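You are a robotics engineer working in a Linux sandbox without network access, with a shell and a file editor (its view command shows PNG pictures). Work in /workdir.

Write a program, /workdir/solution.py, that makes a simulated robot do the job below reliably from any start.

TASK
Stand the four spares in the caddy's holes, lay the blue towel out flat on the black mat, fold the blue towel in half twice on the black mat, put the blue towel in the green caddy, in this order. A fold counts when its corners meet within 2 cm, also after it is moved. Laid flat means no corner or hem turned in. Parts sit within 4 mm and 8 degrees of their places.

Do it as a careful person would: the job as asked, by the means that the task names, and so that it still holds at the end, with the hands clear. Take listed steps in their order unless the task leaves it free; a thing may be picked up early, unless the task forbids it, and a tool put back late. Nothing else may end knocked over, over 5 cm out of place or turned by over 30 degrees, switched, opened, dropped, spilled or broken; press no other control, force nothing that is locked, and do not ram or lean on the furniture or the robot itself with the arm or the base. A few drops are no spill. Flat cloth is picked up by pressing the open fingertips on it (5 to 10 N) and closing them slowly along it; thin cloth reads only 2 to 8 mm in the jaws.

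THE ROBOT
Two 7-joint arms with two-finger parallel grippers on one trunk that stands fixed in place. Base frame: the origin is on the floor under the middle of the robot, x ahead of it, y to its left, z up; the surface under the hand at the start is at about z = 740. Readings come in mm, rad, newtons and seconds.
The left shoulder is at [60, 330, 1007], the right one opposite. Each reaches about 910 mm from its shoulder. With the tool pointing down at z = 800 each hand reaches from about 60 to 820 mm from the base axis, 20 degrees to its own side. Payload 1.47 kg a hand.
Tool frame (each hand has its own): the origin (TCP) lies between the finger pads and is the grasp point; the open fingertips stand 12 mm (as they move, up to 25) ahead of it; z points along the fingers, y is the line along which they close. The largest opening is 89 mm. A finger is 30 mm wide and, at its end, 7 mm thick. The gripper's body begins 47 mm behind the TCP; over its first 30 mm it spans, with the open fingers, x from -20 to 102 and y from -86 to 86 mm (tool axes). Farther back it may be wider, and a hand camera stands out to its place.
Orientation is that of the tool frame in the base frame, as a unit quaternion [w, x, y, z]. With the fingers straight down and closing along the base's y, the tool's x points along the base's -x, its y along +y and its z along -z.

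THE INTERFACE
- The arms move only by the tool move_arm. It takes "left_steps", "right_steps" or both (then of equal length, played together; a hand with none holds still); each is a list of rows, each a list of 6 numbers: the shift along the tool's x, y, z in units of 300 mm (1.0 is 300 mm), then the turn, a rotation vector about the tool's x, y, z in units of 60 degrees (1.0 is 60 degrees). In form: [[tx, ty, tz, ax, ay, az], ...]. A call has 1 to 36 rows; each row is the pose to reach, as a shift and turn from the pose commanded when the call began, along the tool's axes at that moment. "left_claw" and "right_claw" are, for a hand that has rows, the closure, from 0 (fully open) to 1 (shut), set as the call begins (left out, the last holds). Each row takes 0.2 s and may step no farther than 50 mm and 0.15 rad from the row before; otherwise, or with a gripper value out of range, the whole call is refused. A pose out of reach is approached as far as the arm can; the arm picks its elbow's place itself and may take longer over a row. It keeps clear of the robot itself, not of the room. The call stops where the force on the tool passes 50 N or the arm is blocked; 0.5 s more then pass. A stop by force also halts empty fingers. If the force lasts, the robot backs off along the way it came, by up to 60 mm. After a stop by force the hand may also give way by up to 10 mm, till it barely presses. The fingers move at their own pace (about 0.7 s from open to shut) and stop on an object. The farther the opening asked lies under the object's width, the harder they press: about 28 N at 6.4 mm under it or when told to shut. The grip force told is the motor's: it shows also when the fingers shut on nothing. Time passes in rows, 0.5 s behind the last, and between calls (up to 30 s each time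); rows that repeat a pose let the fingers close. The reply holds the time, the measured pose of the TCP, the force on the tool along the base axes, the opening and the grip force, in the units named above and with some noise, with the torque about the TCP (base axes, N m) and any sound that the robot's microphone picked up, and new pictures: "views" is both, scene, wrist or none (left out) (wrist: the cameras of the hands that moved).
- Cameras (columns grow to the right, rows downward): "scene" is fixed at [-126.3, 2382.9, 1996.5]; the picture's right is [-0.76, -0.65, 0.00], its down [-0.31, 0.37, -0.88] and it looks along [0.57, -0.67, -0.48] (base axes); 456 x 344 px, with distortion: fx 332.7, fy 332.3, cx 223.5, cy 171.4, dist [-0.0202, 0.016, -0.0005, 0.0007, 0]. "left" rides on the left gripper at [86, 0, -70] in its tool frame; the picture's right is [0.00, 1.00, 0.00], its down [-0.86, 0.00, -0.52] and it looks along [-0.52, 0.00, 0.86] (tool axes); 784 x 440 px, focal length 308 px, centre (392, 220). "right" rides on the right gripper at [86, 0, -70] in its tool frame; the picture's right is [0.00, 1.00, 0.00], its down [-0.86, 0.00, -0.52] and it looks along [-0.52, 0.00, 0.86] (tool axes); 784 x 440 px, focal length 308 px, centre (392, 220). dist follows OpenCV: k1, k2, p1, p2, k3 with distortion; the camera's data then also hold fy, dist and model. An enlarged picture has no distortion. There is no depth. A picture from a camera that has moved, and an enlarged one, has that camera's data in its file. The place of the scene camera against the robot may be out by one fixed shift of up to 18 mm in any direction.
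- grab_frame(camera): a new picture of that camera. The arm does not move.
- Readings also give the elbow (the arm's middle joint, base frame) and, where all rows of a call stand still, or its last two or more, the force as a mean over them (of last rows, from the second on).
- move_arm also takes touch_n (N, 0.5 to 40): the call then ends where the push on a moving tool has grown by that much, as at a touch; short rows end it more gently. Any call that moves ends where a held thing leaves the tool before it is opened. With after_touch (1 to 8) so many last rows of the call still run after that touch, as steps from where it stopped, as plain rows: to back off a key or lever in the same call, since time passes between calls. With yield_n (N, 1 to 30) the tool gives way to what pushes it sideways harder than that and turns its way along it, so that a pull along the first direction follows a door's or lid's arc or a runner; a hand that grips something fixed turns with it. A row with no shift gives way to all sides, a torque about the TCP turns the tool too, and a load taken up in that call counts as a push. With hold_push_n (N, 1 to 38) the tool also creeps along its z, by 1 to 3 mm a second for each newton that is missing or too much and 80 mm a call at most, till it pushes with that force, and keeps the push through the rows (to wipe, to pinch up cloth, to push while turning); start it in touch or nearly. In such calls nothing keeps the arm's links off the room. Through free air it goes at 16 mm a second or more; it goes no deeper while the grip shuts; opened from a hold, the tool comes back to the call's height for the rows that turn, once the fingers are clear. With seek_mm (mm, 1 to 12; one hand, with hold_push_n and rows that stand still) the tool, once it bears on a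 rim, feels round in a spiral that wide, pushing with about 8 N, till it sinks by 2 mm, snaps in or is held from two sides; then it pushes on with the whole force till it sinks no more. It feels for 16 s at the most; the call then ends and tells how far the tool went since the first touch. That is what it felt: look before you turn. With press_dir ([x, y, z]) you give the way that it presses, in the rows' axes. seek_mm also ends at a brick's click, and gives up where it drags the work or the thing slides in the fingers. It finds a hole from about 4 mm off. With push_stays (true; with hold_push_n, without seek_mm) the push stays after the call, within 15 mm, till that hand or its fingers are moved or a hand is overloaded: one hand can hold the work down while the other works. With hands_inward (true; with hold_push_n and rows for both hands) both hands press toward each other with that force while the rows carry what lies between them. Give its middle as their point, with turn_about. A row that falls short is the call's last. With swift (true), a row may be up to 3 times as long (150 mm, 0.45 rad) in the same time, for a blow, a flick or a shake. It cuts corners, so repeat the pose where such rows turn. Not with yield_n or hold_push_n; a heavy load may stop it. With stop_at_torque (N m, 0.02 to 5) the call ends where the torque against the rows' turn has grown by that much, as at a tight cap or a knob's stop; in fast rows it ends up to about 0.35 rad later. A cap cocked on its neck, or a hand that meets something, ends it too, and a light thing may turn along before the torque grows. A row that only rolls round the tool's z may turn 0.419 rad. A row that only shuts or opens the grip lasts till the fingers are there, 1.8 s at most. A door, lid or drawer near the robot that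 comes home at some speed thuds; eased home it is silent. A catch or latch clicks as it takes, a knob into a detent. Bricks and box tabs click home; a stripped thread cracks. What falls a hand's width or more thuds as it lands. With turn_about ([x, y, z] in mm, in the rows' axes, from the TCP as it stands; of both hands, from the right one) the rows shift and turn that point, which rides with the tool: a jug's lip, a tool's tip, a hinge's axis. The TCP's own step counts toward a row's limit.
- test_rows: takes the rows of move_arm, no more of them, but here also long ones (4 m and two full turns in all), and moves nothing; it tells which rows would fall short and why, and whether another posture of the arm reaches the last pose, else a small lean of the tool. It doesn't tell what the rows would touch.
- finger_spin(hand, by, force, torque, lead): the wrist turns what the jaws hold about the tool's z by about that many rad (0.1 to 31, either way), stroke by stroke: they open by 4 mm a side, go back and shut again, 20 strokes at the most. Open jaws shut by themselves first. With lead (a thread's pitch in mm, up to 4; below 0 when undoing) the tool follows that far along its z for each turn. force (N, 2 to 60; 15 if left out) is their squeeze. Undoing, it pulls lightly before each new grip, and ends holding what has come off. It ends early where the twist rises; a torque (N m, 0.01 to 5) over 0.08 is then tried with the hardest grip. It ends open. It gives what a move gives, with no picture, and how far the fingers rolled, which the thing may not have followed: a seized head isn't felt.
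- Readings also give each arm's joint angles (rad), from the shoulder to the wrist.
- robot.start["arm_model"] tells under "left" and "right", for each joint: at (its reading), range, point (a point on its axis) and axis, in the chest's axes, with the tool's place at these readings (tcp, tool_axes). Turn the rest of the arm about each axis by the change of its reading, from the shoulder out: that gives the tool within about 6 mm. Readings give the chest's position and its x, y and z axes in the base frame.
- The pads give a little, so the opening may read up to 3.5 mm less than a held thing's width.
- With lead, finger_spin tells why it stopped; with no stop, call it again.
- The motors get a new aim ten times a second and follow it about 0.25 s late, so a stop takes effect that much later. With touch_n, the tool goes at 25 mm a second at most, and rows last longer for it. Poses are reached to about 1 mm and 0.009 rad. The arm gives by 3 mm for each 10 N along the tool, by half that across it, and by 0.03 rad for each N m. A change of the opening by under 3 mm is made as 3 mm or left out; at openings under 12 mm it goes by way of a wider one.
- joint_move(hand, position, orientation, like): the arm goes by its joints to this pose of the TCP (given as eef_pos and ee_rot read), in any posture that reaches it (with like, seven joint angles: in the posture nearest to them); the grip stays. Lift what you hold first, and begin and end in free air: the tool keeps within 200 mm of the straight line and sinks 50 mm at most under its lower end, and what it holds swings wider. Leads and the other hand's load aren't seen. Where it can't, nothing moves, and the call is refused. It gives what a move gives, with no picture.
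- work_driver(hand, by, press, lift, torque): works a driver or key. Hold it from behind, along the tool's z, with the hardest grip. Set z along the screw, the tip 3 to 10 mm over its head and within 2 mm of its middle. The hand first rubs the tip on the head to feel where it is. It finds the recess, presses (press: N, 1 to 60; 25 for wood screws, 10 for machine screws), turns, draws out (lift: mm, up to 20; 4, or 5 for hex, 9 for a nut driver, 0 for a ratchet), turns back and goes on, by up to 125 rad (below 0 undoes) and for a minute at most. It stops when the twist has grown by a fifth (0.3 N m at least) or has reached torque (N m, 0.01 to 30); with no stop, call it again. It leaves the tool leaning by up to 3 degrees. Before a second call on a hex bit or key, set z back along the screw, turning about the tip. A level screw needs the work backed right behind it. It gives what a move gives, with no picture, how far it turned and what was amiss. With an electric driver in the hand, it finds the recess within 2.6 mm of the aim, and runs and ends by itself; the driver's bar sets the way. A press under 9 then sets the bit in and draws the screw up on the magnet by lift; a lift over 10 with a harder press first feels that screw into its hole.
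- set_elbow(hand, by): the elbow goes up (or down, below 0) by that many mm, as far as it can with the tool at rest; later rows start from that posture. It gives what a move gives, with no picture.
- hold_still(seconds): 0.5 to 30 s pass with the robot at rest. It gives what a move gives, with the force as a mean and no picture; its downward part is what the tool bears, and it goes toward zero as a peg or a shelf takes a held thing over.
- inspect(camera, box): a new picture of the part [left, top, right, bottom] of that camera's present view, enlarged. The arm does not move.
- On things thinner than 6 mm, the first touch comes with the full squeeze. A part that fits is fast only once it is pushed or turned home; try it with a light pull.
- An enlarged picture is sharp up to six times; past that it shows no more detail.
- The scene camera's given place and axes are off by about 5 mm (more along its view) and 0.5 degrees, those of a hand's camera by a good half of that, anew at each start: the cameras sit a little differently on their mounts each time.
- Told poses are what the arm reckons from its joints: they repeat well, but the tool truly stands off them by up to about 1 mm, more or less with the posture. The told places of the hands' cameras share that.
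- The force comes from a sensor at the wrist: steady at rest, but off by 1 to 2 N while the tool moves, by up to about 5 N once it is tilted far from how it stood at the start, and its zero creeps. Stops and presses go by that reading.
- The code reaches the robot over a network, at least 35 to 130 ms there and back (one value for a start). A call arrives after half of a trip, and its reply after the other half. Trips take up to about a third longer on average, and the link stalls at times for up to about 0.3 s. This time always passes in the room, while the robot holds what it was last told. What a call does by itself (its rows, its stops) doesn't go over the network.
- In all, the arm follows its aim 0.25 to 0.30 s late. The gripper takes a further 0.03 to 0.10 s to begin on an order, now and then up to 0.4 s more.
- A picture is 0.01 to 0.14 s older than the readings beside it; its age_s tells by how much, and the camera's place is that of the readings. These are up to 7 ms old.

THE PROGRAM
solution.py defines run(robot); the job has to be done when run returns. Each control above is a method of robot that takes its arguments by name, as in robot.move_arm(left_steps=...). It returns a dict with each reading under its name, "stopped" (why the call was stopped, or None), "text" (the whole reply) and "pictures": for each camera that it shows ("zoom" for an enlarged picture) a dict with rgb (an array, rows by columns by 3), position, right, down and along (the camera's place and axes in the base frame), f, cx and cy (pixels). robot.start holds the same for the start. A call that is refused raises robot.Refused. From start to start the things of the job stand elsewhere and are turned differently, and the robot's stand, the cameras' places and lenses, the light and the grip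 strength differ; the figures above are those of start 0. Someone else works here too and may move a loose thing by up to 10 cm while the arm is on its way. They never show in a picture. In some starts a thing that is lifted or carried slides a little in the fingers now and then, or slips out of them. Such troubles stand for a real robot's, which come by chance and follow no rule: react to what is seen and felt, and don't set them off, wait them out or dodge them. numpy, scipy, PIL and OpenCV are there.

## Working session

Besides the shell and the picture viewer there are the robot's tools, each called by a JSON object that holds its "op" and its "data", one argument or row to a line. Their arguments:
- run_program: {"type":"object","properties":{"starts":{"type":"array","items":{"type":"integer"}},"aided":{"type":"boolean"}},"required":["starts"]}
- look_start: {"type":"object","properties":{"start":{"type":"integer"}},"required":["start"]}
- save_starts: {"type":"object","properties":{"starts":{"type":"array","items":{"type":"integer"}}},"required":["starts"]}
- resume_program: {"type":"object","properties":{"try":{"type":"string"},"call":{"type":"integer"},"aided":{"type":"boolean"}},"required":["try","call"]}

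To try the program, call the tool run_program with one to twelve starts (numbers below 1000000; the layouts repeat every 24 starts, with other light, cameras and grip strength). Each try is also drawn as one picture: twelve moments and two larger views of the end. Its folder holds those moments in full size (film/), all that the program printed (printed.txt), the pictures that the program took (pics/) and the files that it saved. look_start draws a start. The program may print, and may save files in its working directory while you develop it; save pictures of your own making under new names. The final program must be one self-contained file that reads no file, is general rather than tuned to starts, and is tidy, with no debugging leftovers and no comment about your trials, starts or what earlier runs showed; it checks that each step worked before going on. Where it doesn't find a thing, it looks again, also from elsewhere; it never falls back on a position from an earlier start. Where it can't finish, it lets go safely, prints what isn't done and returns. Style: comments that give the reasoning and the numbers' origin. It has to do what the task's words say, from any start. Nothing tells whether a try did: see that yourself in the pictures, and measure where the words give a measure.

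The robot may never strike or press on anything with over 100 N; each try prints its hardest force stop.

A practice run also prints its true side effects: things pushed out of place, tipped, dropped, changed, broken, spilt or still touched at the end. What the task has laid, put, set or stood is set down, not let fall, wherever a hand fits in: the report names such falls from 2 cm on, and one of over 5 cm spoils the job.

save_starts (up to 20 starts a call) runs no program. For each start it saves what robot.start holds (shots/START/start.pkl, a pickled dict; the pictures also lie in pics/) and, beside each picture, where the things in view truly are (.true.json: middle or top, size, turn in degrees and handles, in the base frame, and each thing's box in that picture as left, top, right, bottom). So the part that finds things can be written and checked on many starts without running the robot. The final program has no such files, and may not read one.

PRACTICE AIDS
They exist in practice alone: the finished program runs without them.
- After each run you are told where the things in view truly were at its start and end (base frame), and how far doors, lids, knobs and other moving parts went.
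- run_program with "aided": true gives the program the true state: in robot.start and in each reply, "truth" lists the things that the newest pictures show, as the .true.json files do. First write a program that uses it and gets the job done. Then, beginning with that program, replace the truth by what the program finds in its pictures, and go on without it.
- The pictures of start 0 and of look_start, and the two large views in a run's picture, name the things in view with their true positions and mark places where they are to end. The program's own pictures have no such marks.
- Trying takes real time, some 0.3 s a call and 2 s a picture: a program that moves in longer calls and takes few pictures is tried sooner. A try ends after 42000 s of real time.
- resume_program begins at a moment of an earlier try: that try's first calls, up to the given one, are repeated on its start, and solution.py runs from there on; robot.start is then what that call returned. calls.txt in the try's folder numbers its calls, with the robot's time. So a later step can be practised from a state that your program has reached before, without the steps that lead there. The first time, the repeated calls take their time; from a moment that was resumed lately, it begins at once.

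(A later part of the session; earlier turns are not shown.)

```bash
cd /workdir && sed -n 1060,1580p solution.py
```

```text
        return abs(self.angle - 90) < 24 and self.gap < 14

    @property
    def sharp(self):
        """Turned in by as little as 20 mm, a corner falls 12 mm short of its point."""
        return abs(self.angle - 90) < 14 and self.gap < 8


class Hem(namedtuple('Hem', 'start end inward whole merit')):
    """A stretch of hem. inward: the way from it on to its cloth. whole: it has a square corner at both ends."""

    @property
    def short(self):
        """Whether it is a long hem with a side of the towel turned in."""
        return self.whole and distance(self.start, self.end) < LENGTH - 14


class Shape:
    """The towel as it lies: its outline, counter-clockwise and a point a millimetre, and its corners."""

    def __init__(self, view, contour, level):
        points = view.on_level(np.vstack([contour[::2], contour[:1]]), level)
        if cv2.contourArea(np.float32(points[:, :2]), True) < 0:
            points = points[::-1]
        along = np.r_[0, np.cumsum(np.linalg.norm(np.diff(points, axis=0), axis=1))]
        self.view = view
        self.outline = np.array([np.interp(np.arange(along[-1]), along, column) for column in points.T]).T
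        self.area = area_of(self.outline) / (LENGTH * WIDTH)
        self.middle = self.outline.mean(0)
        # A corner is where the outline turns outward by more than 45 degrees within 50 mm each way.
        ahead, behind = np.roll(self.outline, -50, 0) - self.outline, self.outline - np.roll(self.outline, 50, 0)
        bend = gaussian_filter1d(angle_from(behind, ahead), 8, mode='wrap')
        peaks = np.nonzero((bend > 45) & (bend == maximum_filter1d(bend, 81, mode='wrap')))[0]
        self.corners = [self.corner_at(index) for index in peaks]

    def along(self, index, steps):
        return self.outline[(index + np.asarray(steps)) % len(self.outline)]

    def depth(self, point):
        """How far inside the outline a point is."""
        return cv2.pointPolygonTest(np.float32(self.outline[::4, :2]), (float(point[0]), float(point[1])), True)

    def shadows(self):
        """By what part the darkest lines well inside it are darker than the cloth beside them."""
        light = np.log(self.view.rgb[..., 1:].mean(2) + 10)
        dark = cv2.GaussianBlur(light, (0, 0), 4) - cv2.GaussianBlur(light, (0, 0), 0.9)
        box, parts = Box.around(self.outline), np.arange(-0.5, 0.5, 0.012)
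        points = [box.point(ahead * (box.length - 56), left * (box.width - 56), self.middle[2]) for ahead in parts for left in parts]
        return np.percentile(sample(dark, self.view.pixels(points)), 99)

    def corner_at(self, index):
        sides = []
        for way in (1, -1):
            points = self.along(index, way * np.arange(25, 70))
            direction = np.linalg.svd(points - points.mean(0), full_matrices=False)[2][0]
            sides.append((points.mean(0), direction * np.sign(direction @ (points[-1] - points[0]))))
        angle = angle_from(sides[0][1], sides[1][1]) % 360
        point = meeting_point(sides)[0] if 30 < angle < 150 else self.outline[index]
        steps = np.arange(-25, 26)
        index += steps[np.linalg.norm(self.along(index, steps) - point, axis=1).argmin()]
        return Corner(index, self.along(index, 0), point, angle)

    def hem_from(self, corner, way):
        """Follows the hem from a corner, forward (1) or back (-1) along the outline, while it runs straight."""
        points = self.along(corner.index, way * np.arange(400))
        steps = np.arange(40, 365)
        bend = way * angle_from(points[steps] - points[np.maximum(steps - 80, 8)], points[steps + 20] - points[steps])
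        last = np.argmax(np.r_[np.abs(bend[:-1]) > 30, True])
        end = points[steps[last] + 10]
        others = [other for other in self.corners if other.square and distance(other.tip, end) < 25]
        end, clarity = others[0].tip if others else end, 0.02
        if bend[last] < 0 and steps[last] < 200:
            end, clarity = self.hem_within(points[8], points[steps[last]], way)
        inward = way * toward(heading_of(end - corner.tip) + 90)
        return Hem(corner.tip, end, inward, bool(others), min(distance(corner.tip, end), 300) + 3000 * clarity)

    def hem_within(self, start, notch, way):
        """Where two hems cross, the upper one goes on over the cloth as a thin dark line.

        Returns its end and by what part it is darker; grain alone gives up to 0.004.
        """
        light = np.log(self.view.rgb[..., 1:].mean(2) + 10)
        dark = (cv2.GaussianBlur(light, (0, 0), 2.5) - cv2.GaussianBlur(light, (0, 0), 0.9)).clip(-0.02, 0.02)
        lines = []
        for angle in range(-12, 13):
            direction = toward(heading_of(notch - start) + angle)
            for aside in range(-4, 5, 2):
                points = notch + aside * np.cross(UP, direction) + np.arange(25, 105)[:, None] * direction
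                lines.append((sample(dark, self.view.pixels(points)).mean(), angle))
        clarity, angle = max(lines)
        if clarity < 0.005:
            return notch, 0.
        direction = toward(heading_of(notch - start) + angle)
        ends = notch + np.arange(0, LENGTH - distance(start, notch), 4)[:, None] * direction
        beside = [self.depth(end + 10 * way * np.cross(UP, direction)) > 0 for end in ends]
        return ends[max(np.argmin(beside + [False]) - 1, 0)], clarity


def find_towel(view, area, level=CLOTH):
    """The shape of the largest blue patch within the area, or None."""
    mask = opened(view.mask('towel'), 2)
    mask[rows, columns] = area.holds(view.on_level(np.c_[columns, rows] + .5, level))
    found = patches(mask, (60 * view.focal / (view.eye[2] - level)) ** 2)
    return Shape(view, found[0], level) if found else None


def thin_lines(image, within):
    """How much each pixel stands out as part of a thin light line, in units of the picture's grain."""
    x, y = np.meshgrid(*[np.arange(-14, 15)] * 2)
    answers = []
    for way in circle(1, 24)[:12]:
        along, across = (x * way[0] + y * way[1]) / 6, (y * way[0] - x * way[1]) / 1.5
        kernel = (1 - across ** 2) * np.exp(-(along ** 2 + across ** 2) / 2)
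        answers.append(cv2.filter2D(image, -1, (kernel - kernel.mean()) / kernel.clip(0).sum()))
    # An edge is 4 pixels wide; the sheen on a wrinkle is 20, and is taken off.
    sheen = (cv2.GaussianBlur(image, (0, 0), 3.5) - cv2.GaussianBlur(image, (0, 0), 9)).clip(0)
    return (np.max(answers, 0) - 0.6 * sheen) / np.hypot(1.5 * np.median(np.abs(answers[0][within])), 0.002)


def layer_edges(view, cloth):
    """From 0 to 1, how surely a pixel is on a layer's edge: seen aslant a pale line, or in the shade a dark one."""
    within = cv2.erode(cloth, np.ones((9, 9)), borderValue=0) > 0
    if not within.any():
        raise Setback('the towel is no longer where it was')
    light, blue = np.log(view.rgb + 10), view.rgb[..., 2]
    # The weave drops out of the ratio of red to blue, except where the blue is overexposed.
    glare = cv2.dilate(np.uint8(blue >= max(0.985 * blue.max(), 215)), np.ones((7, 7)))
    lines = np.maximum(thin_lines(light[..., 0] - light[..., 2], within) / (1 + glare),
                       thin_lines(-light[..., 1:].mean(2), within))
    lines = cv2.dilate(np.float32((lines / 3 - 1).clip(0, 1) * within), np.ones((3, 3)))      # 3 to 6 times the grain
    for piece in patches(cv2.dilate(np.uint8(lines > 0.3), np.ones((15, 15)))):
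        if cv2.minEnclosingCircle(np.float32(piece))[1] < 110 and sample(within * 1., piece).all():
            cv2.fillPoly(lines, [np.int32(piece)], 0)       # a short line that ends within the cloth is a crease
    return lines


def trace_layers(view, rays):
    """Where each ray, a row of points that starts on the top layer, leaves that layer, and where the towel.

    The top layer's edge is the cheapest smooth path over all rays. It costs to be off any edge,
    and to have another edge inside; where none shows, the outline serves. Also returns the picture of all edges.
    """
    cloth = np.zeros(view.grey.shape, np.uint8)
    cv2.fillPoly(cloth, [np.int32(patch) for patch in patches(opened(view.mask('blue')), 2000)], 1)
    edges, pixels, rows = layer_edges(view, cloth), view.pixels(rays), np.arange(len(rays))
    on = np.logical_or.accumulate(((sample(cloth, pixels) > 0) & view.inside(pixels))[:, ::-1], 1)[:, ::-1]
    rim, line = (on.sum(1) - 1).clip(0), sample(edges, pixels)
    passed = np.maximum.accumulate(np.pad(line, ((0, 0), (4, 0)))[:, :-4], 1)
    line[rows, rim] = 0.7
    costs = 1 - line + 0.35 * passed + 2 * ~on
    steps, total, back = np.arange(-5, 6), costs[0], []
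    for cost, sideways in zip(costs[1:], np.where(line[1:] < 0.5, 0.52, 0.02)):
        options = np.array([np.roll(total, step) + sideways * abs(step) for step in steps])
        back.append(steps[options.argmin(0)])
        total = options.min(0) + cost
    path = [total.argmin()]
    for step in back[::-1]:
        path.append((path[-1] - step[path[-1]]) % len(total))
    return rays[rows, path[::-1]], rays[rows, rim], edges


def stray_hem(view, edges, starts, heading):
    """The end of a hem that comes out from under the top layer at one of the points, about along the heading.

    It is an unbroken line, with plain cloth on both sides for at least 4 mm. Returns a list of one end or none.
    """
    found = []
    for angle in range(-30, 31, 5):
        way = toward(heading + angle)
        points = starts[:, None] + np.arange(1, 30)[:, None] * way
        left, line, right = (sample(edges, view.pixels(points + aside * np.cross(UP, way))) for aside in (3, 0, -3))
        unbroken = np.logical_and.accumulate(line > 0.5, 1)
        plain = (unbroken & (np.maximum(left, right) < 0.3)).sum(1)
        found += [(length, start + (run + 1) * way) for length, start, run in zip(plain, starts, unbroken.sum(1)) if length >= 4]
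    return [end for _, end in sorted(found, key=lambda hem: hem[0])[-1:]]


# top: the top layer's corner. others: those of the other layers that show.
# blunt: how far the top one falls short of the point where its sides would meet.
Tips = namedtuple('Tips', 'top others blunt')


def tips_in(view, frame):
    """The layers' corners as seen on the frame's level.

    The frame stands on the corner of the rectangle round the towel, which lies behind it and to its right.
    """
    fan = np.array([toward(frame.heading + angle) for angle in np.arange(-5, 95, 0.4)])
    edge, rim, edges = trace_layers(view, frame.point(-62, -85, frame.centre[2]) + fan[:, None] * np.arange(10, 135, 0.5)[:, None])
    outward = toward(frame.heading + 45)
    # A curled corner is blunt; its point is about over the middle of the blunt part.
    out = edge @ outward
    middle = edge[out > out.max() - 3].mean(0)
    top = middle + (out.max() + 1 - middle @ outward) * outward
    out = rim @ outward
    others = list(rim[find_peaks(out, height=out.max() - 35, prominence=1.2, distance=9)[0]] + 0.5 * outward)
    edge = edge[np.linalg.norm(edge - top, axis=1) < 40]
    far_side = (edge - top) @ toward(frame.heading - 45) > 0
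    for starts, heading in ((edge[far_side], frame.heading), (edge[~far_side], frame.heading + 90)):
        others += [end for end in stray_hem(view, edges, starts, heading) if all(distance(end, tip) > 6 for tip in others)]
    local = frame.local(edge)
    return Tips(top, others, (local.max(0).sum() - local.sum(1).max()) / np.sqrt(2))


def locate_tips(views, frame):
    """The layers' corners, with their heights from two views."""
    def locate(tip, partners):
        meetings = [meeting_point([(view.eye, unit(seen - view.eye)) for view, seen in zip(views, (tip, partner))])
                    for partner in partners]
        meetings = [(point, miss) for point, miss in meetings if miss < 2 and MAT - 4 < point[2] < MAT + 32]
        # Where the views disagree, the first and more slanting one is the surer.
        return min(meetings, key=lambda meeting: meeting[1], default=[tip])[0]

    first, second = (tips_in(view, frame) for view in views)
    others = [locate(tip, second.others) for tip in first.others if distance(tip, first.top) > 3]
    return Tips(locate(first.top, [second.top]), others, first.blunt)


# ---------------------------------------------------------------------------------- handling cloth

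EMPTY = 0.9                              # shut jaws read up to 0.4 mm; with one layer in them, 1.5 or more
PINCH = 42                               # jaws this wide raise a ridge; narrower ones slide over the cloth


def touching(point, axes, opening):
    """The pose in which the fingertips' lowest edge is on the mat at the point."""
    edge = [-15 * np.sign(axes[2, 0]) * (abs(axes[2, 0]) > 0.05), 0, finger_length(opening)]
    return at_height(point, MAT) - axes @ edge, axes


def reach_down(rig, hand, spot, heading):
    """The steepest orientation that reaches the spot with the jaws closing across a heading, or None.

    Both fingertips have to touch, so the tool can lean only along that heading; backward by
    little, as that brings the camera down. Far out, or where the wrist would have to wind round
    the other way, the heading gives way toward the arm's.
    """
    toward_arm = bearing(hand, spot) - heading
    for give, lean in ((0, 0), (0, 15), (0, -15), (25, 0), (0, 28), (25, 28), (50, 28), (75, 28)):
        axes = tool(heading + np.clip(toward_arm, -give, give), lean)
        if abs(toward_arm) - give < 158 and rig.reaches(hand, raised(touching(spot, axes, PINCH), 10)):
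            return axes


def check_cloth(rig, hands):
    for hand in hands:
        if rig.opening(hand) < EMPTY:
            raise Setback(f'the {hand} hand has no cloth in it')


def pinch(rig, spots):
    """Presses the open fingertips on the cloth at {hand: (point, axes)}, closes them along it and lifts the ridge.

    The hands are so stiff that one layer more under a finger takes the other off the cloth, so
    they are first tilted till both fingers bear.
    """
    def load(hand):
        return np.array([rig.reply[hand + '_ft_force'], rig.reply[hand + '_ft_torque']])

    def press(opening, tilts):
        rig.play({hand: [(rig.position(hand), rig.axes(hand) @ turn([1, 0, 0], tilt))] * 2 for hand, tilt in tilts.items()},
                 opening, hold_push_n=8)

    poses = {hand: touching(*spot, PINCH) for hand, spot in spots.items()}
    for hand in sorted(poses, reverse=True):          # the right hand first, as it has been looking from the middle
        point, axes = raised(poses[hand], 110)        # and drawn back, to keep the elbow bent
        rig.posture(hand, (point - 35 * toward(bearing(hand, point)), axes))
    rig.move({hand: raised(pose, 35) for hand, pose in poses.items()}, PINCH, rest=2)
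    free = {hand: load(hand) for hand in poses}
    rig.move({hand: raised(pose, 4) for hand, pose in poses.items()}, step=5, touch_n=6)
    tilts = dict.fromkeys(poses, 0.)
    for _ in range(6):
        press(PINCH, tilts)
        for hand, tilt in tilts.items():
            push, torque = (load(hand) - free[hand]) @ rig.axes(hand)
            # Where the push acts: -1 and 1 are the two fingertips. A tilt of 1.5 degrees makes up for one layer.
            where = (1000 * torque[0] + finger_length(PINCH) * push[1]) / max(-push[2], 2) / (PINCH / 2 + 3.5)
            tilt = -tilt / 2 if tilt * where < 0 else np.sign(where) * (abs(tilt) or 1.5)
            tilts[hand] = tilt * (abs(where) > 0.6)
        if not any(tilts.values()):
            break
    press(0, dict.fromkeys(poses, 0.))
    rig.rise(list(spots), 15)
    check_cloth(rig, spots)
    # Far out, an arm can rise only by drawing back.
    rig.move({hand: (rig.position(hand) + [-25, 0, 25], None) for hand in spots})


def scrape(rig, edge, inward, bite):
    """Takes up all layers at a folded edge with the right hand.

    One finger pins them, `bite` from the edge, while the other runs along the mat and gets under
    them. To keep that one down, the hand tilts the more, the narrower its jaws get.
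    """
    def tilted(tilt):
        return turn(np.cross(inward, UP), tilt) @ tool(heading_of(inward) - 90)

    def to_pin(axes, opening):
        return axes @ [0, -opening / 2, finger_length(opening)]

    openings = np.linspace(bite + 8, 0, 5)
    pose = at_height(edge + bite * inward, CLOTH) - to_pin(tilted(8), openings[0]), tilted(8)
    rig.posture('right', raised(pose, 110))
    rig.move({'right': raised(pose, 32)}, openings[0], rest=2)
    rig.move({'right': pose}, step=5, touch_n=4)
    rig.play({'right': [rig.pose('right')] * 2}, hold_push_n=10)
    for opening, narrower, tilt in zip(openings, openings[1:], (10, 13, 18, 22)):
        pin = rig.position('right') + to_pin(rig.axes('right'), opening)
        rig.play({'right': [(pin - to_pin(tilted(tilt), narrower), tilted(tilt))] * 2}, hold_push_n=10)
        rig.play({'right': [rig.pose('right')] * 2}, narrower, hold_push_n=10)
    rig.rise('right', 15)


def drag(rig, spots, goals):
    """Slides the towel over the table under the fingertips, which unlike a pinch leaves no crease."""
    axes = tool(0, 15)
    poses = {hand: touching(spot, axes, PINCH) for hand, spot in spots.items()}
    rig.move({hand: [raised(pose, 110), raised(pose, 20)] for hand, pose in poses.items()}, PINCH)
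    rig.move({hand: raised(pose, 3) for hand, pose in poses.items()}, step=5, touch_n=4)
    push = dict(hold_push_n=4, press_dir=(axes.T @ -UP).tolist())
    rig.play({hand: [rig.pose(hand)] * 2 for hand in spots}, **push)
    rig.move({hand: (rig.position(hand) + at_height(goals[hand] - spots[hand], 0), None) for hand in spots}, step=12, **push)
    rig.rise(list(spots), 70)


def press_on(rig, spot, force, heading=0.):
    """Brings the right hand's shut fingertips down on the cloth."""
    pose = touching(spot, tool(heading, 12 * (distance(spot[:2], SHOULDER['right']) > 650)), 0)
    rig.move({'right': [raised(pose, 80), raised(pose, 38)]}, 0)
    rig.move({'right': raised(pose, 2)}, step=5, touch_n=force)


def iron(rig, tip, heading):
    """Strokes a curled corner outward, just clear of the flat cloth, and presses it down."""
    press_on(rig, tip - 36 * toward(heading), 3, heading)
    start = rig.position('right') + 4 * UP
    rig.move({'right': [(start, None), (start + 32 * toward(heading), None)]}, step=4, touch_n=8)
    rig.play({'right': [rig.pose('right')] * 6}, hold_push_n=10, press_dir=(rig.axes('right').T @ -UP).tolist())
    rig.rise('right', 70)


def slide(rig, spot, shift):
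    """Shifts the top layer alone: cloth slips on cloth more easily than on the fingers or the mat."""
    press_on(rig, spot, 3)
    push = dict(hold_push_n=3, press_dir=(rig.axes('right').T @ -UP).tolist())
    rig.play({'right': [rig.pose('right')] * 2}, **push)
    rig.move({'right': (rig.position('right') + at_height(shift, 0), None)}, step=4, **push)
    rig.rise('right', 70)


def turn_out(rig, hand, tip, outward):
    """Flips a small dog-ear over from behind and presses it flat; `tip` is the middle of its crease."""
    axes = tool(wrap(heading_of(outward) + 90, 180), 15)
    # The ear is 13 mm high. The fingers get under its point, follow it up and over, and come down on its crease.
    route = [raised(touching(tip + out * outward - 9 * axes[:, 0], axes, 0), up)
             for out, up in ((-40, 90), (-40, 15), (-36, 4), (-14, 4), (-4, 13), (4, 8), (9, 7), (3, 12), (3, 0))]
    rig.posture(hand, raised(route[0], 20))
    rig.move({hand: route[:2]}, 0, rest=2)
    rig.move({hand: route[2:-1]}, step=4, touch_n=8)
    rig.move({hand: route[-1]}, step=4, touch_n=6)
    rig.move({hand: raised(route[-1], 70)})


def shake(rig, hands, times=2):
    """Jerks the cloth up and down by 100 mm, which shakes out folds that friction would keep."""
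    rig.play({hand: [raised(rig.pose(hand), by) for by in (-100, -100, 0, 0) * times + (0, 0)] for hand in hands},
             swift=True)
    check_cloth(rig, hands)


def abreast(rig, base, span, *stages):
    """Routes for two hands side by side through (ahead of the base, height over the mat, lean) stages.

    The jaws close across the line between the hands; each camera stays on the side that it is on.
    """
    line = rig.position('left') - rig.position('right')
    return {hand: [(base.point(ahead, SIDE[hand] * span / 2, MAT + height),
                    tool(base.heading, lean, -90 * np.sign(rig.axes(hand)[:, 0] @ line))) for ahead, height, lean in stages]
            for hand in HANDS}


def front_of(bench, left=0.):
    """A base for two hands on the table's edge, before the middle of the mat."""
    return around((bench.edge, bench.mat.centre[1] + left), 0)


def stretch(rig, most):
    """Draws the hands apart till the cloth pulls with 3 N; returns the span that leaves it just slack."""
    line = at_height(rig.position('left') - rig.position('right'), 0)
    more = (most * unit(line) - line) / 2
    rig.move({hand: (rig.position(hand) + SIDE[hand] * more, None) for hand in HANDS}, step=5, touch_n=3)
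    check_cloth(rig, HANDS)
    return distance(*map(rig.position, HANDS)) - 10


def release(rig, hands, opening=32):
    """Lets go and draws off; returns where."""
    points = [rig.position(hand) for hand in hands]
    rig.grip(hands, opening)
    rig.rise(hands, 70)
    return points


def stand_by(rig, hand):
    rig.posture(hand, outstretched(hand, (440, 310 * SIDE[hand], 1100), 25))


def look_at_towel(rig, mat):
    """The towel's shape, from where the open fingers hide nothing on the table."""
    area = mat._replace(centre=mat.point(0, 90), length=mat.length + 160, width=mat.width + 270)
    stand_by(rig, 'left')
    for offset in ELSEWHERE:
        rig.posture('right', looking(np.array([570, -60, MAT + 430]) + offset))
        rig.grip('right', WIDE)
        shape = find_towel(rig.view('right'), area)
        if shape is not None:
            return shape
    raise Setback('the towel is not to be seen')


def lay_in_row(rig, hand):
    """Shakes out what one hand holds and draws it down across the mat; returns where it let go."""
    def over(x, outward, height, lean):
        return outstretched(hand, (x, outward * SIDE[hand] - 40, MAT + height), lean)

    rig.move({hand: [over(590, max(SIDE[hand] * (rig.position(hand)[1] + 40), -110), 330, 25), over(610, -110, 360, 30)]})
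    shake(rig, [hand])
    rig.move({hand: [over(620, 110, 80, 10), over(620, 170, 45, 0)]})
    return release(rig, [hand])


def put_down(rig, bench):
    """Frees the hands after a setback. Cloth that hangs from them is laid on the mat first.

    Shut jaws count as holding whatever they read, as a thread's breadth of hem is enough to drag
    the towel off the table. Returns where they let it go, or None if none was hanging.
    """
    low = [hand for hand in HANDS if rig.position(hand)[2] < MAT + 110]
    aloft = [hand for hand in HANDS if rig.opening(hand) < 20 and hand not in low]
    if low:
        rig.move({hand: (at_height(rig.position(hand), MAT + 35), None) for hand in low}, step=5, touch_n=3)
        release(rig, low)
    if len(aloft) == 2:
        span = min(distance(*map(rig.position, HANDS)), 300)
        rig.move(abreast(rig, front_of(bench, 45), span, (110, 370, 10), (110, 230, 10), (230, 45, 10)))
        return release(rig, HANDS)
    if aloft:
        stand_by(rig, OTHER[aloft[0]])
        return lay_in_row(rig, aloft[0])


def recover(rig, bench, setback):
    """Reports a setback and puts the towel down, over again if that meets with one too."""
    print(f'Trying again: {setback}.')
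    for _ in range(3):
        try:
            return put_down(rig, bench)
        except Setback as another:
            print(f'Trying again: {another}.')
            if max(map(rig.opening, HANDS)) < 20:     # one hand alone is freer to move
                rig.grip(min(HANDS, key=rig.opening), WIDE)


# ---------------------------------------------------------------------------------- spreading

def within_reach(spot):
    """Both fingertips are on the table, and the hand is clear of the caddy and of the rack at the left."""
    return spot[0] > 502 and -262 < spot[1] < 215


def trail(rig, shape, held, margin):
    """Takes a heap up by its rim, far from where it was last held, and lays it down in a row."""
    spots = np.stack(np.meshgrid(np.arange(500., 900, 6), np.arange(-300., 300, 6)), -1).reshape(-1, 2)
    spots = [spot for spot in spots if within_reach(spot) and shape.depth(spot) > 20 + margin]
    away = np.mean(held, 0)[:2] if held else np.array([900., 300.])       # at first, away from the rack
    for spot in sorted(spots, key=lambda spot: -distance(spot, away)):
        hand = 'left' if spot[1] > -40 else 'right'
        axes = reach_down(rig, hand, spot, bearing(hand, spot))
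        if axes is not None:
            stand_by(rig, OTHER[hand])
            pinch(rig, {hand: (spot, axes)})
            return lay_in_row(rig, hand)
    raise Setback('the towel is out of reach')


def grips_at(rig, spots):
    """{hand: (spot, axes)} with the jaws closing across the line between two spots, if both hands get there.

    The ridge that they raise then runs from hand to hand, and the cloth hangs from it in one plane.
    """
    left, right = sorted(spots, key=lambda spot: -spot[1])
    # The wrists need 150 mm, and one hand cannot work behind the other.
    if left[1] - right[1] < max(0.5 * distance(left, right), 125):
        return None
    grips = {}
    for hand, spot in zip(HANDS, (left, right)):
        outward = heading_of(SIDE[hand] * (left - right))
        axes = reach_down(rig, hand, spot, outward)
        if axes is None and distance(left, right) > 300:       # there is room for a camera between the hands
            axes = reach_down(rig, hand, spot, wrap(outward + 180))
        if axes is None or not within_reach(spot):
            return None
        grips[hand] = spot, axes
    return grips if rig.room_between({hand: touching(*grip, PINCH) for hand, grip in grips.items()}) > 150 else None


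def spot_near(shape, end, other, inward, margin, extra):
    """Where to pinch near one end of a line: on the line, or just inside it if it is a hem."""
    way = unit(other - end)
    across = np.cross(UP, way) if inward is None else inward
    offsets = np.arange(-40 if inward is None else -8, 61, 2)
    for along in range(17 + margin + extra, 100, 3):  # at 17 mm the finger is on the cloth with its whole width
        point = end + along * way
        on = [offset for offset in offsets if shape.depth(point + offset * across) > 0]
        if len(on) > 18:
            # The outer finger goes 5 mm inside a hem.
            first = on[0] if inward is None or on[0] > offsets[0] else 0
            spot = point + across * min(first + PINCH / 2 + 5 + margin if inward is not None else 10, (first + on[-1]) / 2)
            if within_reach(spot):
                return spot
```

```bash
cd /workdir && sed -n 1580,2080p solution.py
```

```text
                return spot
    return end + 40 * way


def best_grips(rig, shape, held, margin, by_hem):
    """Where the two hands should take the towel next, and the hem that this is, if it is one.

    What hung lowest at the last lay is a true corner and lies open; where it was held it may be
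    bunched. Held by a hem that starts at such a corner, all the rest of the towel hangs free.
    """
    def freshness(corner):
        return min(150, *(distance(corner.tip[:2], point[:2]) for point in held))

    hems = [shape.hem_from(corner, way) for corner in shape.corners if corner.square and freshness(corner) > 90
            for way in (1, -1)]
    # Held by a short hem, the towel would only come to lie lengthwise, with its long hems out of reach.
    hems = [hem for hem in hems if by_hem and not (hem.whole and distance(hem.start, hem.end) < WIDTH + 12)]
    pairs = sorted((pair for pair in combinations(shape.corners, 2) if max(map(freshness, pair)) > 90),
                   key=lambda pair: -distance(pair[0].tip, pair[1].tip) - sum(map(freshness, pair)) / 2)
    for line in sorted(hems, key=lambda hem: -hem.merit) + [Hem(a.tip, b.tip, None, False, 0) for a, b in pairs]:
        extra = 38 * line.short                       # a pinch at the very end would clamp the turned-in side
        grips = grips_at(rig, [spot_near(shape, *ends, line.inward, margin, extra)
                               for ends in ((line.start, line.end), (line.end, line.start))])
        if grips:
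            return grips, line
    return None, None


def hang(rig, bench, grips):
    """Lifts the towel by two spots, shakes it and pulls it taut; returns the span of the hands."""
    pinch(rig, grips)
    rig.move(abreast(rig, front_of(bench, 65), distance(*map(rig.position, HANDS)) - 20, (110, 370, 10)))
    span = stretch(rig, DIAGONAL)
    rig.move(abreast(rig, front_of(bench, 65), span - 15, (110, 370, 10)))
    shake(rig, HANDS)
    return stretch(rig, DIAGONAL)


def draw_on(rig, bench, span, whole):
    """Draws the hanging towel on over the table's edge, which strokes its lower corners open."""
    # A long hem is held with a span of 320 mm. Any more has to stay off the caddy, any less within reach.
    base = front_of(bench, abs(span - 320) / 2)
    # From a whole hem the full width hangs down; from any other line, less.
    end = WIDTH + 15 if whole else WIDTH - 15
    rig.move(abreast(rig, base, span, (-60, 370, 0), (-60, 90, 0)), rest=2)
    rig.move(abreast(rig, base, span, (end - 90, 60, 8), (end, 34, 17 if whole else 10)), step=25)
    check_cloth(rig, HANDS)
    return release(rig, HANDS)


def far_corners(shape):
    """{hand: point} for the points of the outline that lie farthest ahead and to that hand's side."""
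    corners = {hand: shape.outline[(shape.outline @ [1, SIDE[hand], 0]).argmax()] for hand in HANDS}
    if corners['left'][1] - corners['right'][1] < LENGTH - 110:
        raise Setback('the far hem is not spread out')
    return corners


def lay_flat(rig, bench, span):
    """Lays the towel down from its far hem toward the robot.

    The pinch has folded the held hem, so that is let go just past the table's edge, where it
    drops open. Then the towel is slid back on to the mat.
    """
    base = front_of(bench)
    rig.move(abreast(rig, base, span, (323, 290, 35), (323, 250, 35)), rest=2)
    rig.move(abreast(rig, base, span, (128, 80, 5), (-25, 55, 0), (-25, 26, 0)), step=25)
    check_cloth(rig, HANDS)
    release(rig, HANDS)
    mat = bench.mat
    corners = far_corners(look_at_towel(rig, mat))
    spots = {hand: corner - [14, 36 * SIDE[hand], 0] for hand, corner in corners.items()}
    apart = distance(*spots.values())
    goals = {hand: mat.point(WIDTH + 5 - mat.length / 2, SIDE[hand] * apart / 2, CLOTH) for hand in HANDS}
    drag(rig, spots, goals)
    return list(goals.values())


def lies_open(shape, mat):
    """Whether the towel is open, on the mat and crosswise. A hem turned in by 15 mm takes 4 percent off the area."""
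    tips = [corner.tip for corner in shape.corners]
    return shape.area > 0.99 and len(tips) == 4 and mat.holds(tips, 5).all() and Box.around(tips).width > LENGTH - 20


def smooth_corners(rig, mat, shape):
    """Turns out the open towel's dog-ears, which laying it out again would not; returns its shape."""
    for _ in range(3):
        ears = [corner for corner in shape.corners if not corner.sharp and corner.gap < 20]
        if not ears or not lies_open(shape, mat):
            break
        outward = unit(np.sign(ears[0].tip - shape.middle) * [1, 1, 0])
        hand = 'left' if outward[1] > 0 else 'right'
        stand_by(rig, OTHER[hand])
        turn_out(rig, hand, ears[0].point - ears[0].gap * outward, outward)
        shape = look_at_towel(rig, mat)
    return shape


def spread(rig, bench, held):
    """Lays the towel out again and again, each time by better spots, till it is flat; returns its shape."""
    misses, lays, shorts, opens, laid = 0, 0, 0, 0, False
    while rig.time_used() < 1:
        try:
            shape = look_at_towel(rig, bench.mat)
            shape = smooth_corners(rig, bench.mat, shape)
            if lies_open(shape, bench.mat):
                opens += 1                            # what five lays have not sharpened is a curl that has set
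                if all(corner.square if opens > 5 else corner.sharp for corner in shape.corners):
                    return shape
            # Cloth keeps its creases, so the same fault may come back each time. Then the towel is
            # hung by a diagonal instead of a hem, or else bunched up anew.
            margin, afresh = 4 * (misses % 4), not held or misses > 3 or lays > 11
            grips, line = (None, None) if afresh else best_grips(rig, shape, held, margin, shorts < 3)
            if grips is None:
                held, lays, shorts, laid = trail(rig, shape, held, margin), 0, 0, False
            else:
                lays, shorts = lays + 1, shorts + 1 if line.short else 0
                span = hang(rig, bench, grips)
                # If laying it flat has just failed, it is turned over, to be taken by its other hem.
                whole = line.whole and span > LENGTH - 50
                laid = whole and not laid
                held = lay_flat(rig, bench, span) if laid else draw_on(rig, bench, span, whole)
            misses = 0
        except Setback as setback:
            held, misses = recover(rig, bench, setback) or held, misses + 1
    raise Setback('the towel would not lie flat')


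# ---------------------------------------------------------------------------------- folding

# The second fold needs a grip on both layers, and a pinch takes only the upper one. So the first
# fold is laid with its near side just over the table's edge, where it can be taken by its faces.
OVERHANG = 29
# No fold lands to better than 10 mm or so. The upper half is laid short, so that the corners of
# both halves show, and is then slid into place.
SHORT = 36
MEETING = 20                             # the task's limit for the gap between corners
CURL = 10                                # a corner this much higher than it should lie is ironed
BLUNT = 10.5                             # a curled corner falls up to 9 mm short of its point, a dog-ear more
# Gripped by its closed side, the folded towel's upper half draws back by about 6 mm, and on the way it
# shifts as much to the left. So it is given half of that as a lead, ahead and to the right.
LEAD = (3, -3)


def look_closely(rig, point, layers):
    """The shape of the folded towel on the mat."""
    stand_by(rig, 'left')
    for offset in ELSEWHERE / 2:
        rig.posture('right', looking(at_height(point, MAT + 300) - [40, 0, 0] + offset))
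        rig.grip('right', WIDE)
        shape = find_towel(rig.view('right'), around(point, 420), MAT + 2.5 * layers)
        if shape is not None:
            return shape
    raise Setback('the towel is not to be seen')


def close_ups(rig, frame):
    """Two enlarged pictures of the frame's corner, slanting in from outside so that the layers' edges show."""
    views = []
    for beyond, row in ((85, 260), (24, 166)):        # from 170 mm up that is 27 and 8 degrees aslant
        pose = looking(frame.point(z=MAT + 170) + beyond * toward(frame.heading + 45), tool(frame.heading + 45, 20))
        if not views:
            rig.posture('right', raised(pose, 10))
        rig.move({'right': pose}, WIDE, rest=2)
        views.append(rig.view('right', [232, row, 552, row + 180]))
    return views


def open_corner(box, layers):
    """The frame on the corner where the towel's own corners lie: ahead and to the left."""
    return Box(box.point(box.length / 2, box.width / 2, MAT + 2 * layers), box.heading, 0, 0)


def find_tips(rig, frame):
    tips = locate_tips(close_ups(rig, frame), frame)
    return tips


def find_hems(rig, bench, half):
    """The y of the upper hem and of the towel's outline, where they go over the table's edge."""
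    frame = open_corner(half, 2)
    frame = frame._replace(centre=frame.point(bench.edge + 35 - frame.centre[0], 0, CLOTH))
    rays = np.array([[frame.point(ahead, left, CLOTH) for left in np.arange(-65, 20, 0.5)] for ahead in np.arange(-32, 10, 0.7)])
    hems = np.mean([trace_layers(view, rays)[:2] for view in close_ups(rig, frame)], 0)[:, :20, 1].mean(1)
    return hems


def fold_once(rig, bench, shape):
    """Pinches up the towel's short middle line, so that its halves hang side by side, and lays them down."""
    corners = sorted((corner.point for corner in shape.corners), key=lambda point: point[0])
    near, far = (np.mean(pair, 0) + [0, SHORT / 2, 0] for pair in (corners[:2], corners[2:]))
    way = unit(far - near)
    # One hand works behind the other; with these leans the arms' middles stay 150 mm apart.
    # A leaning finger touches with its near edge, so the two spots are not equally far in.
    leans = {'right': 15, 'left': 28}
    spots = {'right': far - 25 * way, 'left': near + 13 * way + [0, 2, 0]}
    pinch(rig, {hand: (spots[hand], tool(heading_of(way), leans[hand])) for hand in leans})
    xs = {hand: bench.edge - OVERHANG + 0.98 * (rig.position(hand) + [25, 0, 0] - near) @ way for hand in HANDS}
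    hems = bench.mat.centre[1] + LENGTH / 4

    def routes(*stages):
        return {hand: [(np.array([xs[hand], hems - right, MAT + height]), turn([1, 0, 0], tilt) @ tool(0, leans[hand]))
                       for right, height, tilt in stages] for hand in HANDS}

    rig.move(routes((hems - near[1], 110, 0), (-20, 208, 0), (-78, 232, 0)), rest=4)
    # The hems touch the mat at a height of 190 mm. The hands keep moving on from before that,
    # so that both hems trail and neither is rolled under.
    rig.move(routes((-68, 211, 0), (-5, 168, 0)), step=10)
    rig.move(routes((85, 90, 8), (LENGTH / 2, 38, 15)), step=20)
    check_cloth(rig, HANDS)
    release(rig, HANDS)
    return Box.around(look_closely(rig, np.array([bench.edge + 100, hems - LENGTH / 4]), 2).outline)


def slide_corner(rig, frame, layers, tip, shift):
    """Slides the top layer by its corner. It springs back by a millimetre for each layer of the pile."""
    shift = at_height(shift, 0)
    if np.linalg.norm(shift) > 32:
        raise Setback('the layers lie too far askew')
    slide(rig, frame._replace(centre=tip).point(-22, -16), shift + layers * unit(shift))


def match_hems(rig, bench, half):
    """Slides the upper half on to the lower; returns their far corner, and the y of their hems at the table's edge."""
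    frame = open_corner(half, 2)
    for again in (True, False):
        top, others, blunt = find_tips(rig, frame)
        if not others:
            raise Setback('the corner of the lower half does not show')
        bottom = max(others, key=lambda tip: tip @ toward(frame.heading + 65))
        curled = [tip for tip in (bottom, top) if tip[2] > CLOTH + CURL or tip is top and blunt > BLUNT]
        if not (again and curled):
            break
        for tip in curled:
            iron(rig, tip, frame.heading + 45)
    if blunt > BLUNT:
        raise Setback('a corner has turned under')
    # Cloth can only be pulled: so toward the robot at its near end, and away from it at its far end.
    back = min(bottom[0] - top[0], 0) - 1
    for _ in range(3):
        upper, outline = find_hems(rig, bench, half)
        if outline - upper < 7 and not back:
            check_gap(distance(top[:2], bottom[:2]), 11)
            return (top + bottom) / 2, (upper + outline) / 2
        # The far end follows by up to 0.9 as much, and must not overshoot.
        left = min(outline - upper - 1, max(bottom[1] - top[1], 0) + 12)
        slide(rig, np.array([bench.edge + 45, upper - 16, 0]), np.array([back, left, 0]))
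        back = 0
        for again in (True, True, False):
            top = find_tips(rig, frame).top
            if not again or distance(top[:2], bottom[:2]) < 5:
                break
            slide_corner(rig, frame, 2, top, bottom - top)
    raise Setback('the halves would not match')


def gap_of(tips, *hidden):
    """The greatest distance between two corners. A blunt one is less surely placed, and counts for more."""
    pairs = combinations([tips.top, *tips.others, *hidden], 2)
    return max(distance(*pair) for pair in pairs) + 2 * max(tips.blunt - 7, 0)


def check_gap(gap, limit):
    if gap > limit:
        raise Setback(f'the corners lie {gap:.0f} mm apart')


def square_up(rig, pile, lowest):
    """Irons the top corner and slides the upper half to its lead over the lowest corner; returns the corners' gap."""
    frame, irons = open_corner(pile, 4), 1
    goal, second = frame._replace(centre=lowest).point(*LEAD), at_height(lowest, CLOTH + 3)
    for again in (True, True, True, False):
        top, others, blunt = tips = find_tips(rig, frame)
        # A corner that shows ahead of the lowest is the third layer's, which slides with the top one.
        upper = np.mean([top] + [tip for tip in others if (tip - lowest) @ toward(frame.heading) > 4][:1], 0)
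        if again and irons and (top[2] > CLOTH + 3 + CURL or blunt > BLUNT):
            irons -= 1
            iron(rig, top, frame.heading + 45)
        elif again and distance(upper[:2], goal[:2]) > 6:
            slide_corner(rig, frame, 4, top, goal - upper)
            second = second + 0.4 * at_height(goal - upper, 0)      # the second layer may come along unseen
        else:
            break
    gap = gap_of(tips, at_height(lowest, CLOTH), second)
    return gap


def tidy_up(rig, pile):
    """Slides the upper half up again if the move has drawn it back; returns the corners' gap.

    On the caddy's smooth floor the second layer comes along by half and covers the lowest. So the
    slide is kept short, and as it may hide a corner it is not trusted to gain more than 7 mm.
    """
    frame = open_corner(pile, 4)
    top, others, _ = tips = find_tips(rig, frame)
    lowest = at_height(max([top, *others], key=lambda tip: tip @ toward(frame.heading)), CLOTH + 1)
    gap = gap_of(tips, lowest)
    if gap < 15.5 or distance(top[:2], lowest[:2]) < 8:
        return gap
    slide_corner(rig, frame, 4, top, 0.55 * (lowest - top))
    return max(gap_of(find_tips(rig, frame), lowest), gap - 7)


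def by_faces(hand, tip, pitch, opening=0.):
    """The pose with the lower fingertip at `tip`, the fingers pointing ahead and `pitch` below level.

    The cameras are outward. The wrist gets straight at a pitch of 57 degrees; with cos 57 = 0.55 of
    the arm's bearing as its slant, the hand is then in the arm's plane and the forearm need not turn over.
    """
    slant = 0.55 * bearing(hand, (540, tip[1]))
    axes = turn([0, 1, 0], pitch) @ turn(UP, slant) @ tool(0, 90, -90 * SIDE[hand])
    return np.array(tip, float) - axes @ [0, -SIDE[hand] * opening / 2, finger_length(opening)], axes


def bending_up(hand, y):
    """Two poses between which the wrist goes from bent down to bent up within the arm's plane."""
    return [outstretched(hand, (x, y, MAT + height), lean, -90 * SIDE[hand]) for x, height, lean in ((500, 230, 15), (460, 130, 55))]


LEVEL = 29                               # any nearer to level, the forearm meets the trunk


def take_near_side(rig, edge, grips):
    """Scoops up the side that droops over the table's edge and grips it at {hand: point}."""
    def routes(hands, *stages):
        return {hand: [by_faces(hand, (edge - back if back else grips[hand][0], grips[hand][1], grips[hand][2] + up), LEVEL, opening)
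                       for back, up, opening in stages] for hand in hands}

    for hand in ('right', 'left'):
        rig.posture(hand, bending_up(hand, grips[hand][1])[0])
    rig.move({hand: bending_up(hand, grips[hand][1]) + route for hand, route in routes(HANDS, (50, 40, 75)).items()}, 75)
    # A crumpled corner reads 10 mm. That does no harm on the right, where it is only the end of the first fold.
    hands, most = HANDS, {'left': 6, 'right': 12}
    for gap in (7, 10, 5):
        rig.move(routes(hands, (50, -42, 75)), 75)
        # Drawing back as it rises, a finger straightens the cloth rather than rucking it.
        rig.move(routes(hands, (gap, -42, 75), (gap, -28, 75), (None, 0, 75)), step=5, touch_n=4)
        if not rig.stopped:
            for opening in (50, 25, 0):
                rig.move(routes(hands, (None, 0, opening)), opening, rest=2)
            hands = [hand for hand in hands if not EMPTY < rig.opening(hand) < most[hand]]
            if not hands:
                return
            rig.move(routes(hands, (None, 0, 25)), 25, rest=2)
        rig.move(routes(hands, (55, -10, 25)), step=15)
    raise Setback('the side at the edge could not be gripped')


# The way of the fingertips in the second fold: the part of the way across, the height and the hands'
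# pitch. The arc is flattened to 90 mm from 107, to leave the other half in peace.
TURN_OVER = ((0.04, 22, 35), (0.17, 53, 45), (0.34, 77, 58), (0.52, 86, 70), (0.7, 78, 80), (0.88, 52, 88), (1, 16, 94))


def fold_again(rig, bench, half, corner, hem):
    """Turns the near half over on to the far half by its two corners."""
    inside = {'left': 14, 'right': LENGTH / 2 - 18}
    fars = {hand: Box(corner, half.heading, 0, 0).point(0, -inside[hand], TABLE + 2) for hand in HANDS}
    # The jaws take 12 mm of the side. Let go from 18 mm up, that falls forward by 30 mm.
    grips = {hand: np.array([fars[hand][0] - WIDTH + 12, hem - inside[hand], TABLE + 2]) for hand in HANDS}
    if max(grip[0] for grip in grips.values()) > bench.edge:
        raise Setback('too little of the towel is over the edge')
    grips = {hand: np.minimum(grip, [bench.edge - 4, np.inf, np.inf]) for hand, grip in grips.items()}
    starts = {hand: grip + [3, 0, 0] for hand, grip in grips.items()}
    ends = {hand: far + [LEAD[0] + 3 - 30, 0, 0] for hand, far in fars.items()}
    try:
        take_near_side(rig, bench.edge, grips)
        rig.move({hand: [by_faces(hand, starts[hand] + part * (ends[hand] - starts[hand]) + up * UP, pitch)
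                         for part, up, pitch in TURN_OVER] for hand in HANDS}, step=15, rest=1)
        check_cloth(rig, HANDS)
    except Setback:
        rig.grip(HANDS, 14)
        rig.move({hand: [(rig.position(hand) - 25 * rig.axes(hand)[:, 2], None), *bending_up(hand, starts[hand][1])[::-1]]
                  for hand in HANDS})
        rig.grip(HANDS, WIDE)
        raise
    # Going on ahead, the near fingers stroke the hems down.
    rig.grip(HANDS, 20)
    rig.move({hand: [by_faces(hand, ends[hand] + [ahead, 0, up], pitch) for ahead, up, pitch in ((16, 26, 88), (20, 100, 70))]
              for hand in HANDS}, step=15)
    shape = look_closely(rig, half.point(WIDTH / 4), 4)
    if shape.shadows() > 0.09:                        # wrinkles give up to 0.07, a loose flap 0.1 or more
        raise Setback('a layer was left behind')
    return Box.around(shape.outline)


def carry(rig, pile, floor):
    """Takes the folded towel by its closed side and lays it in the caddy, the open side first."""
    # A deep bite arches the layers up instead, and that draws the top one back.
    for bite in (15, 19, 23):
        shape = look_closely(rig, pile.centre, 4)
        pile = Box.around(shape.outline)
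        side = pile.point(-pile.length / 2)
        side = side - shape.depth(side) * toward(pile.heading)
        scrape(rig, side, toward(pile.heading), bite)
        if rig.opening('right') > 3.2:                # four layers read 4 mm or more, the outer two alone up to 2.7
            break
        rig.move({'right': (rig.position('right') - 10 * UP - 8 * toward(pile.heading), None)})
        release(rig, ['right'])
    else:
        raise Setback('the folded towel could not be gripped')

    def route(*stages):
        return {'right': [raised(touching(floor.point(ahead, left), tool(floor.heading) @ turn([-1, 0, 0], tilt), 0), height)
                          for ahead, left, height, tilt in stages]}

    # Hanging free, the layers would spread. So the open side trails all the way: round a bend on the mat,
    # in which the corners are on the outside, and then over the caddy's rim.
    pivot = at_height(rig.position('right'), MAT + finger_length(0) + 20) + 45 * toward(pile.heading - 90)
    rig.move({'right': [(pivot + 45 * toward(pile.heading + 90 + angle), tool(pile.heading - 90 + angle))
                        for angle in range(0, 91, 15)]}, step=12)
    rim = floor.width / 2
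    rig.move(route((-15, rim + 85, 21, 0), (-10, rim + 50, 43, 0), (-5, rim - 15, 43, 0)), step=10)
    # At the end the hand tilts, to keep its body off the wall behind the caddy.
    rig.move(route((0, rim - 50, 29, 5), (5, 31 - rim, 10, 14)), step=10)
    check_cloth(rig, ['right'])
    release(rig, ['right'], 26)


def look_into(rig, floor):
    """The towel's shape in the caddy, or None."""
    rig.posture('right', looking(floor.point(-40, 0, MAT + 300)))
    rig.grip('right', WIDE)
    shape = find_towel(rig.view('right'), floor._replace(width=floor.width + 60), CADDY_FLOOR + 10)
    return shape


def fetch_back(rig, floor):
    """Takes the towel out of the caddy again, if there is enough of it to pinch; returns where it was let go."""
    shape = look_into(rig, floor)
    spots = [floor.point(ahead, left) for ahead in range(-40, 41, 10) for left in range(-30, 61, 10)]
    if shape is None or max(map(shape.depth, spots)) < PINCH / 2:
        return None
    pinch(rig, {'right': (max(spots, key=shape.depth), tool(floor.heading + 90))})
    # Rising any higher over the caddy, the forearm would meet the wall.
    rig.move({'right': [(at_height(rig.position('right'), MAT + 170), None),
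                        outstretched('right', floor.point(-40, floor.width / 2 + 70, MAT + 320), 20)]})
    return lay_in_row(rig, 'right')


def stow(rig, pile, floor):
    """Lays the folded towel in the caddy; returns the rectangle round it."""
    carry(rig, pile, floor)
    shape = look_into(rig, floor)
    if shape is None or not floor.holds(shape.outline, 2).all():
        raise Setback('the towel is not wholly in the caddy')
    return Box.around(shape.outline, floor.heading + 90)


def fold_twice(rig, bench, shape):
    """Returns the rectangle round the folded towel, and its corners' gap."""
    half = fold_once(rig, bench, shape)
    corner, hem = match_hems(rig, bench, half)
    half = Box.around(look_closely(rig, half.centre, 2).outline)
    pile = fold_again(rig, bench, half, corner, hem)
    return pile, square_up(rig, pile, corner)


def do_towel(rig, bench, done):
    """Spreads, folds and stows the towel. A fold cannot be undone neatly, so after a bad one it starts afresh."""
    held, floor = None, None
    while rig.time_used() < 1:
        del done[1:]
        try:
            if floor:
                held, floor = fetch_back(rig, floor) or held, None
            shape = spread(rig, bench, held)
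            done.append(STEPS[1])
            # A gap is measured to about 3.5 mm. Less of that is kept in hand as the time runs out.
            limit = MEETING - 3.5 + 2.5 * rig.time_used()
            pile, gap = fold_twice(rig, bench, shape)
            check_gap(gap, limit)
            done.append(STEPS[2])
            floor = compartment_of(search(rig, find_caddy, 'the caddy'))
            gap = tidy_up(rig, stow(rig, pile, floor))
            check_gap(gap, limit)
            done.append(STEPS[3])
            return
        except Setback as setback:
            held = recover(rig, bench, setback) or [bench.mat.point(bench.mat.length / 2)]
    raise Setback('the time is up')


# ---------------------------------------------------------------------------------- the job

STEPS = ('standing the spares in the caddy', 'laying the towel flat', 'folding the towel twice',
         'putting the towel in the caddy')


def run(robot):
    rig, done = Rig(robot), []
    try:
        bench = set_up(rig)
        missing = stand_spares(rig, bench.mat)
        if missing:                                   # the towel would be spread over them
            raise Setback(f'the {" and the ".join(missing)} could not be seated')
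        done.append(STEPS[0])
        do_towel(rig, bench, done)
        print('The job is done.')
    except Setback as setback:                        # each step has already freed the hands
        print(f'Giving up: {setback}. Not done: {", ".join(STEPS[len(done):])}.')
```

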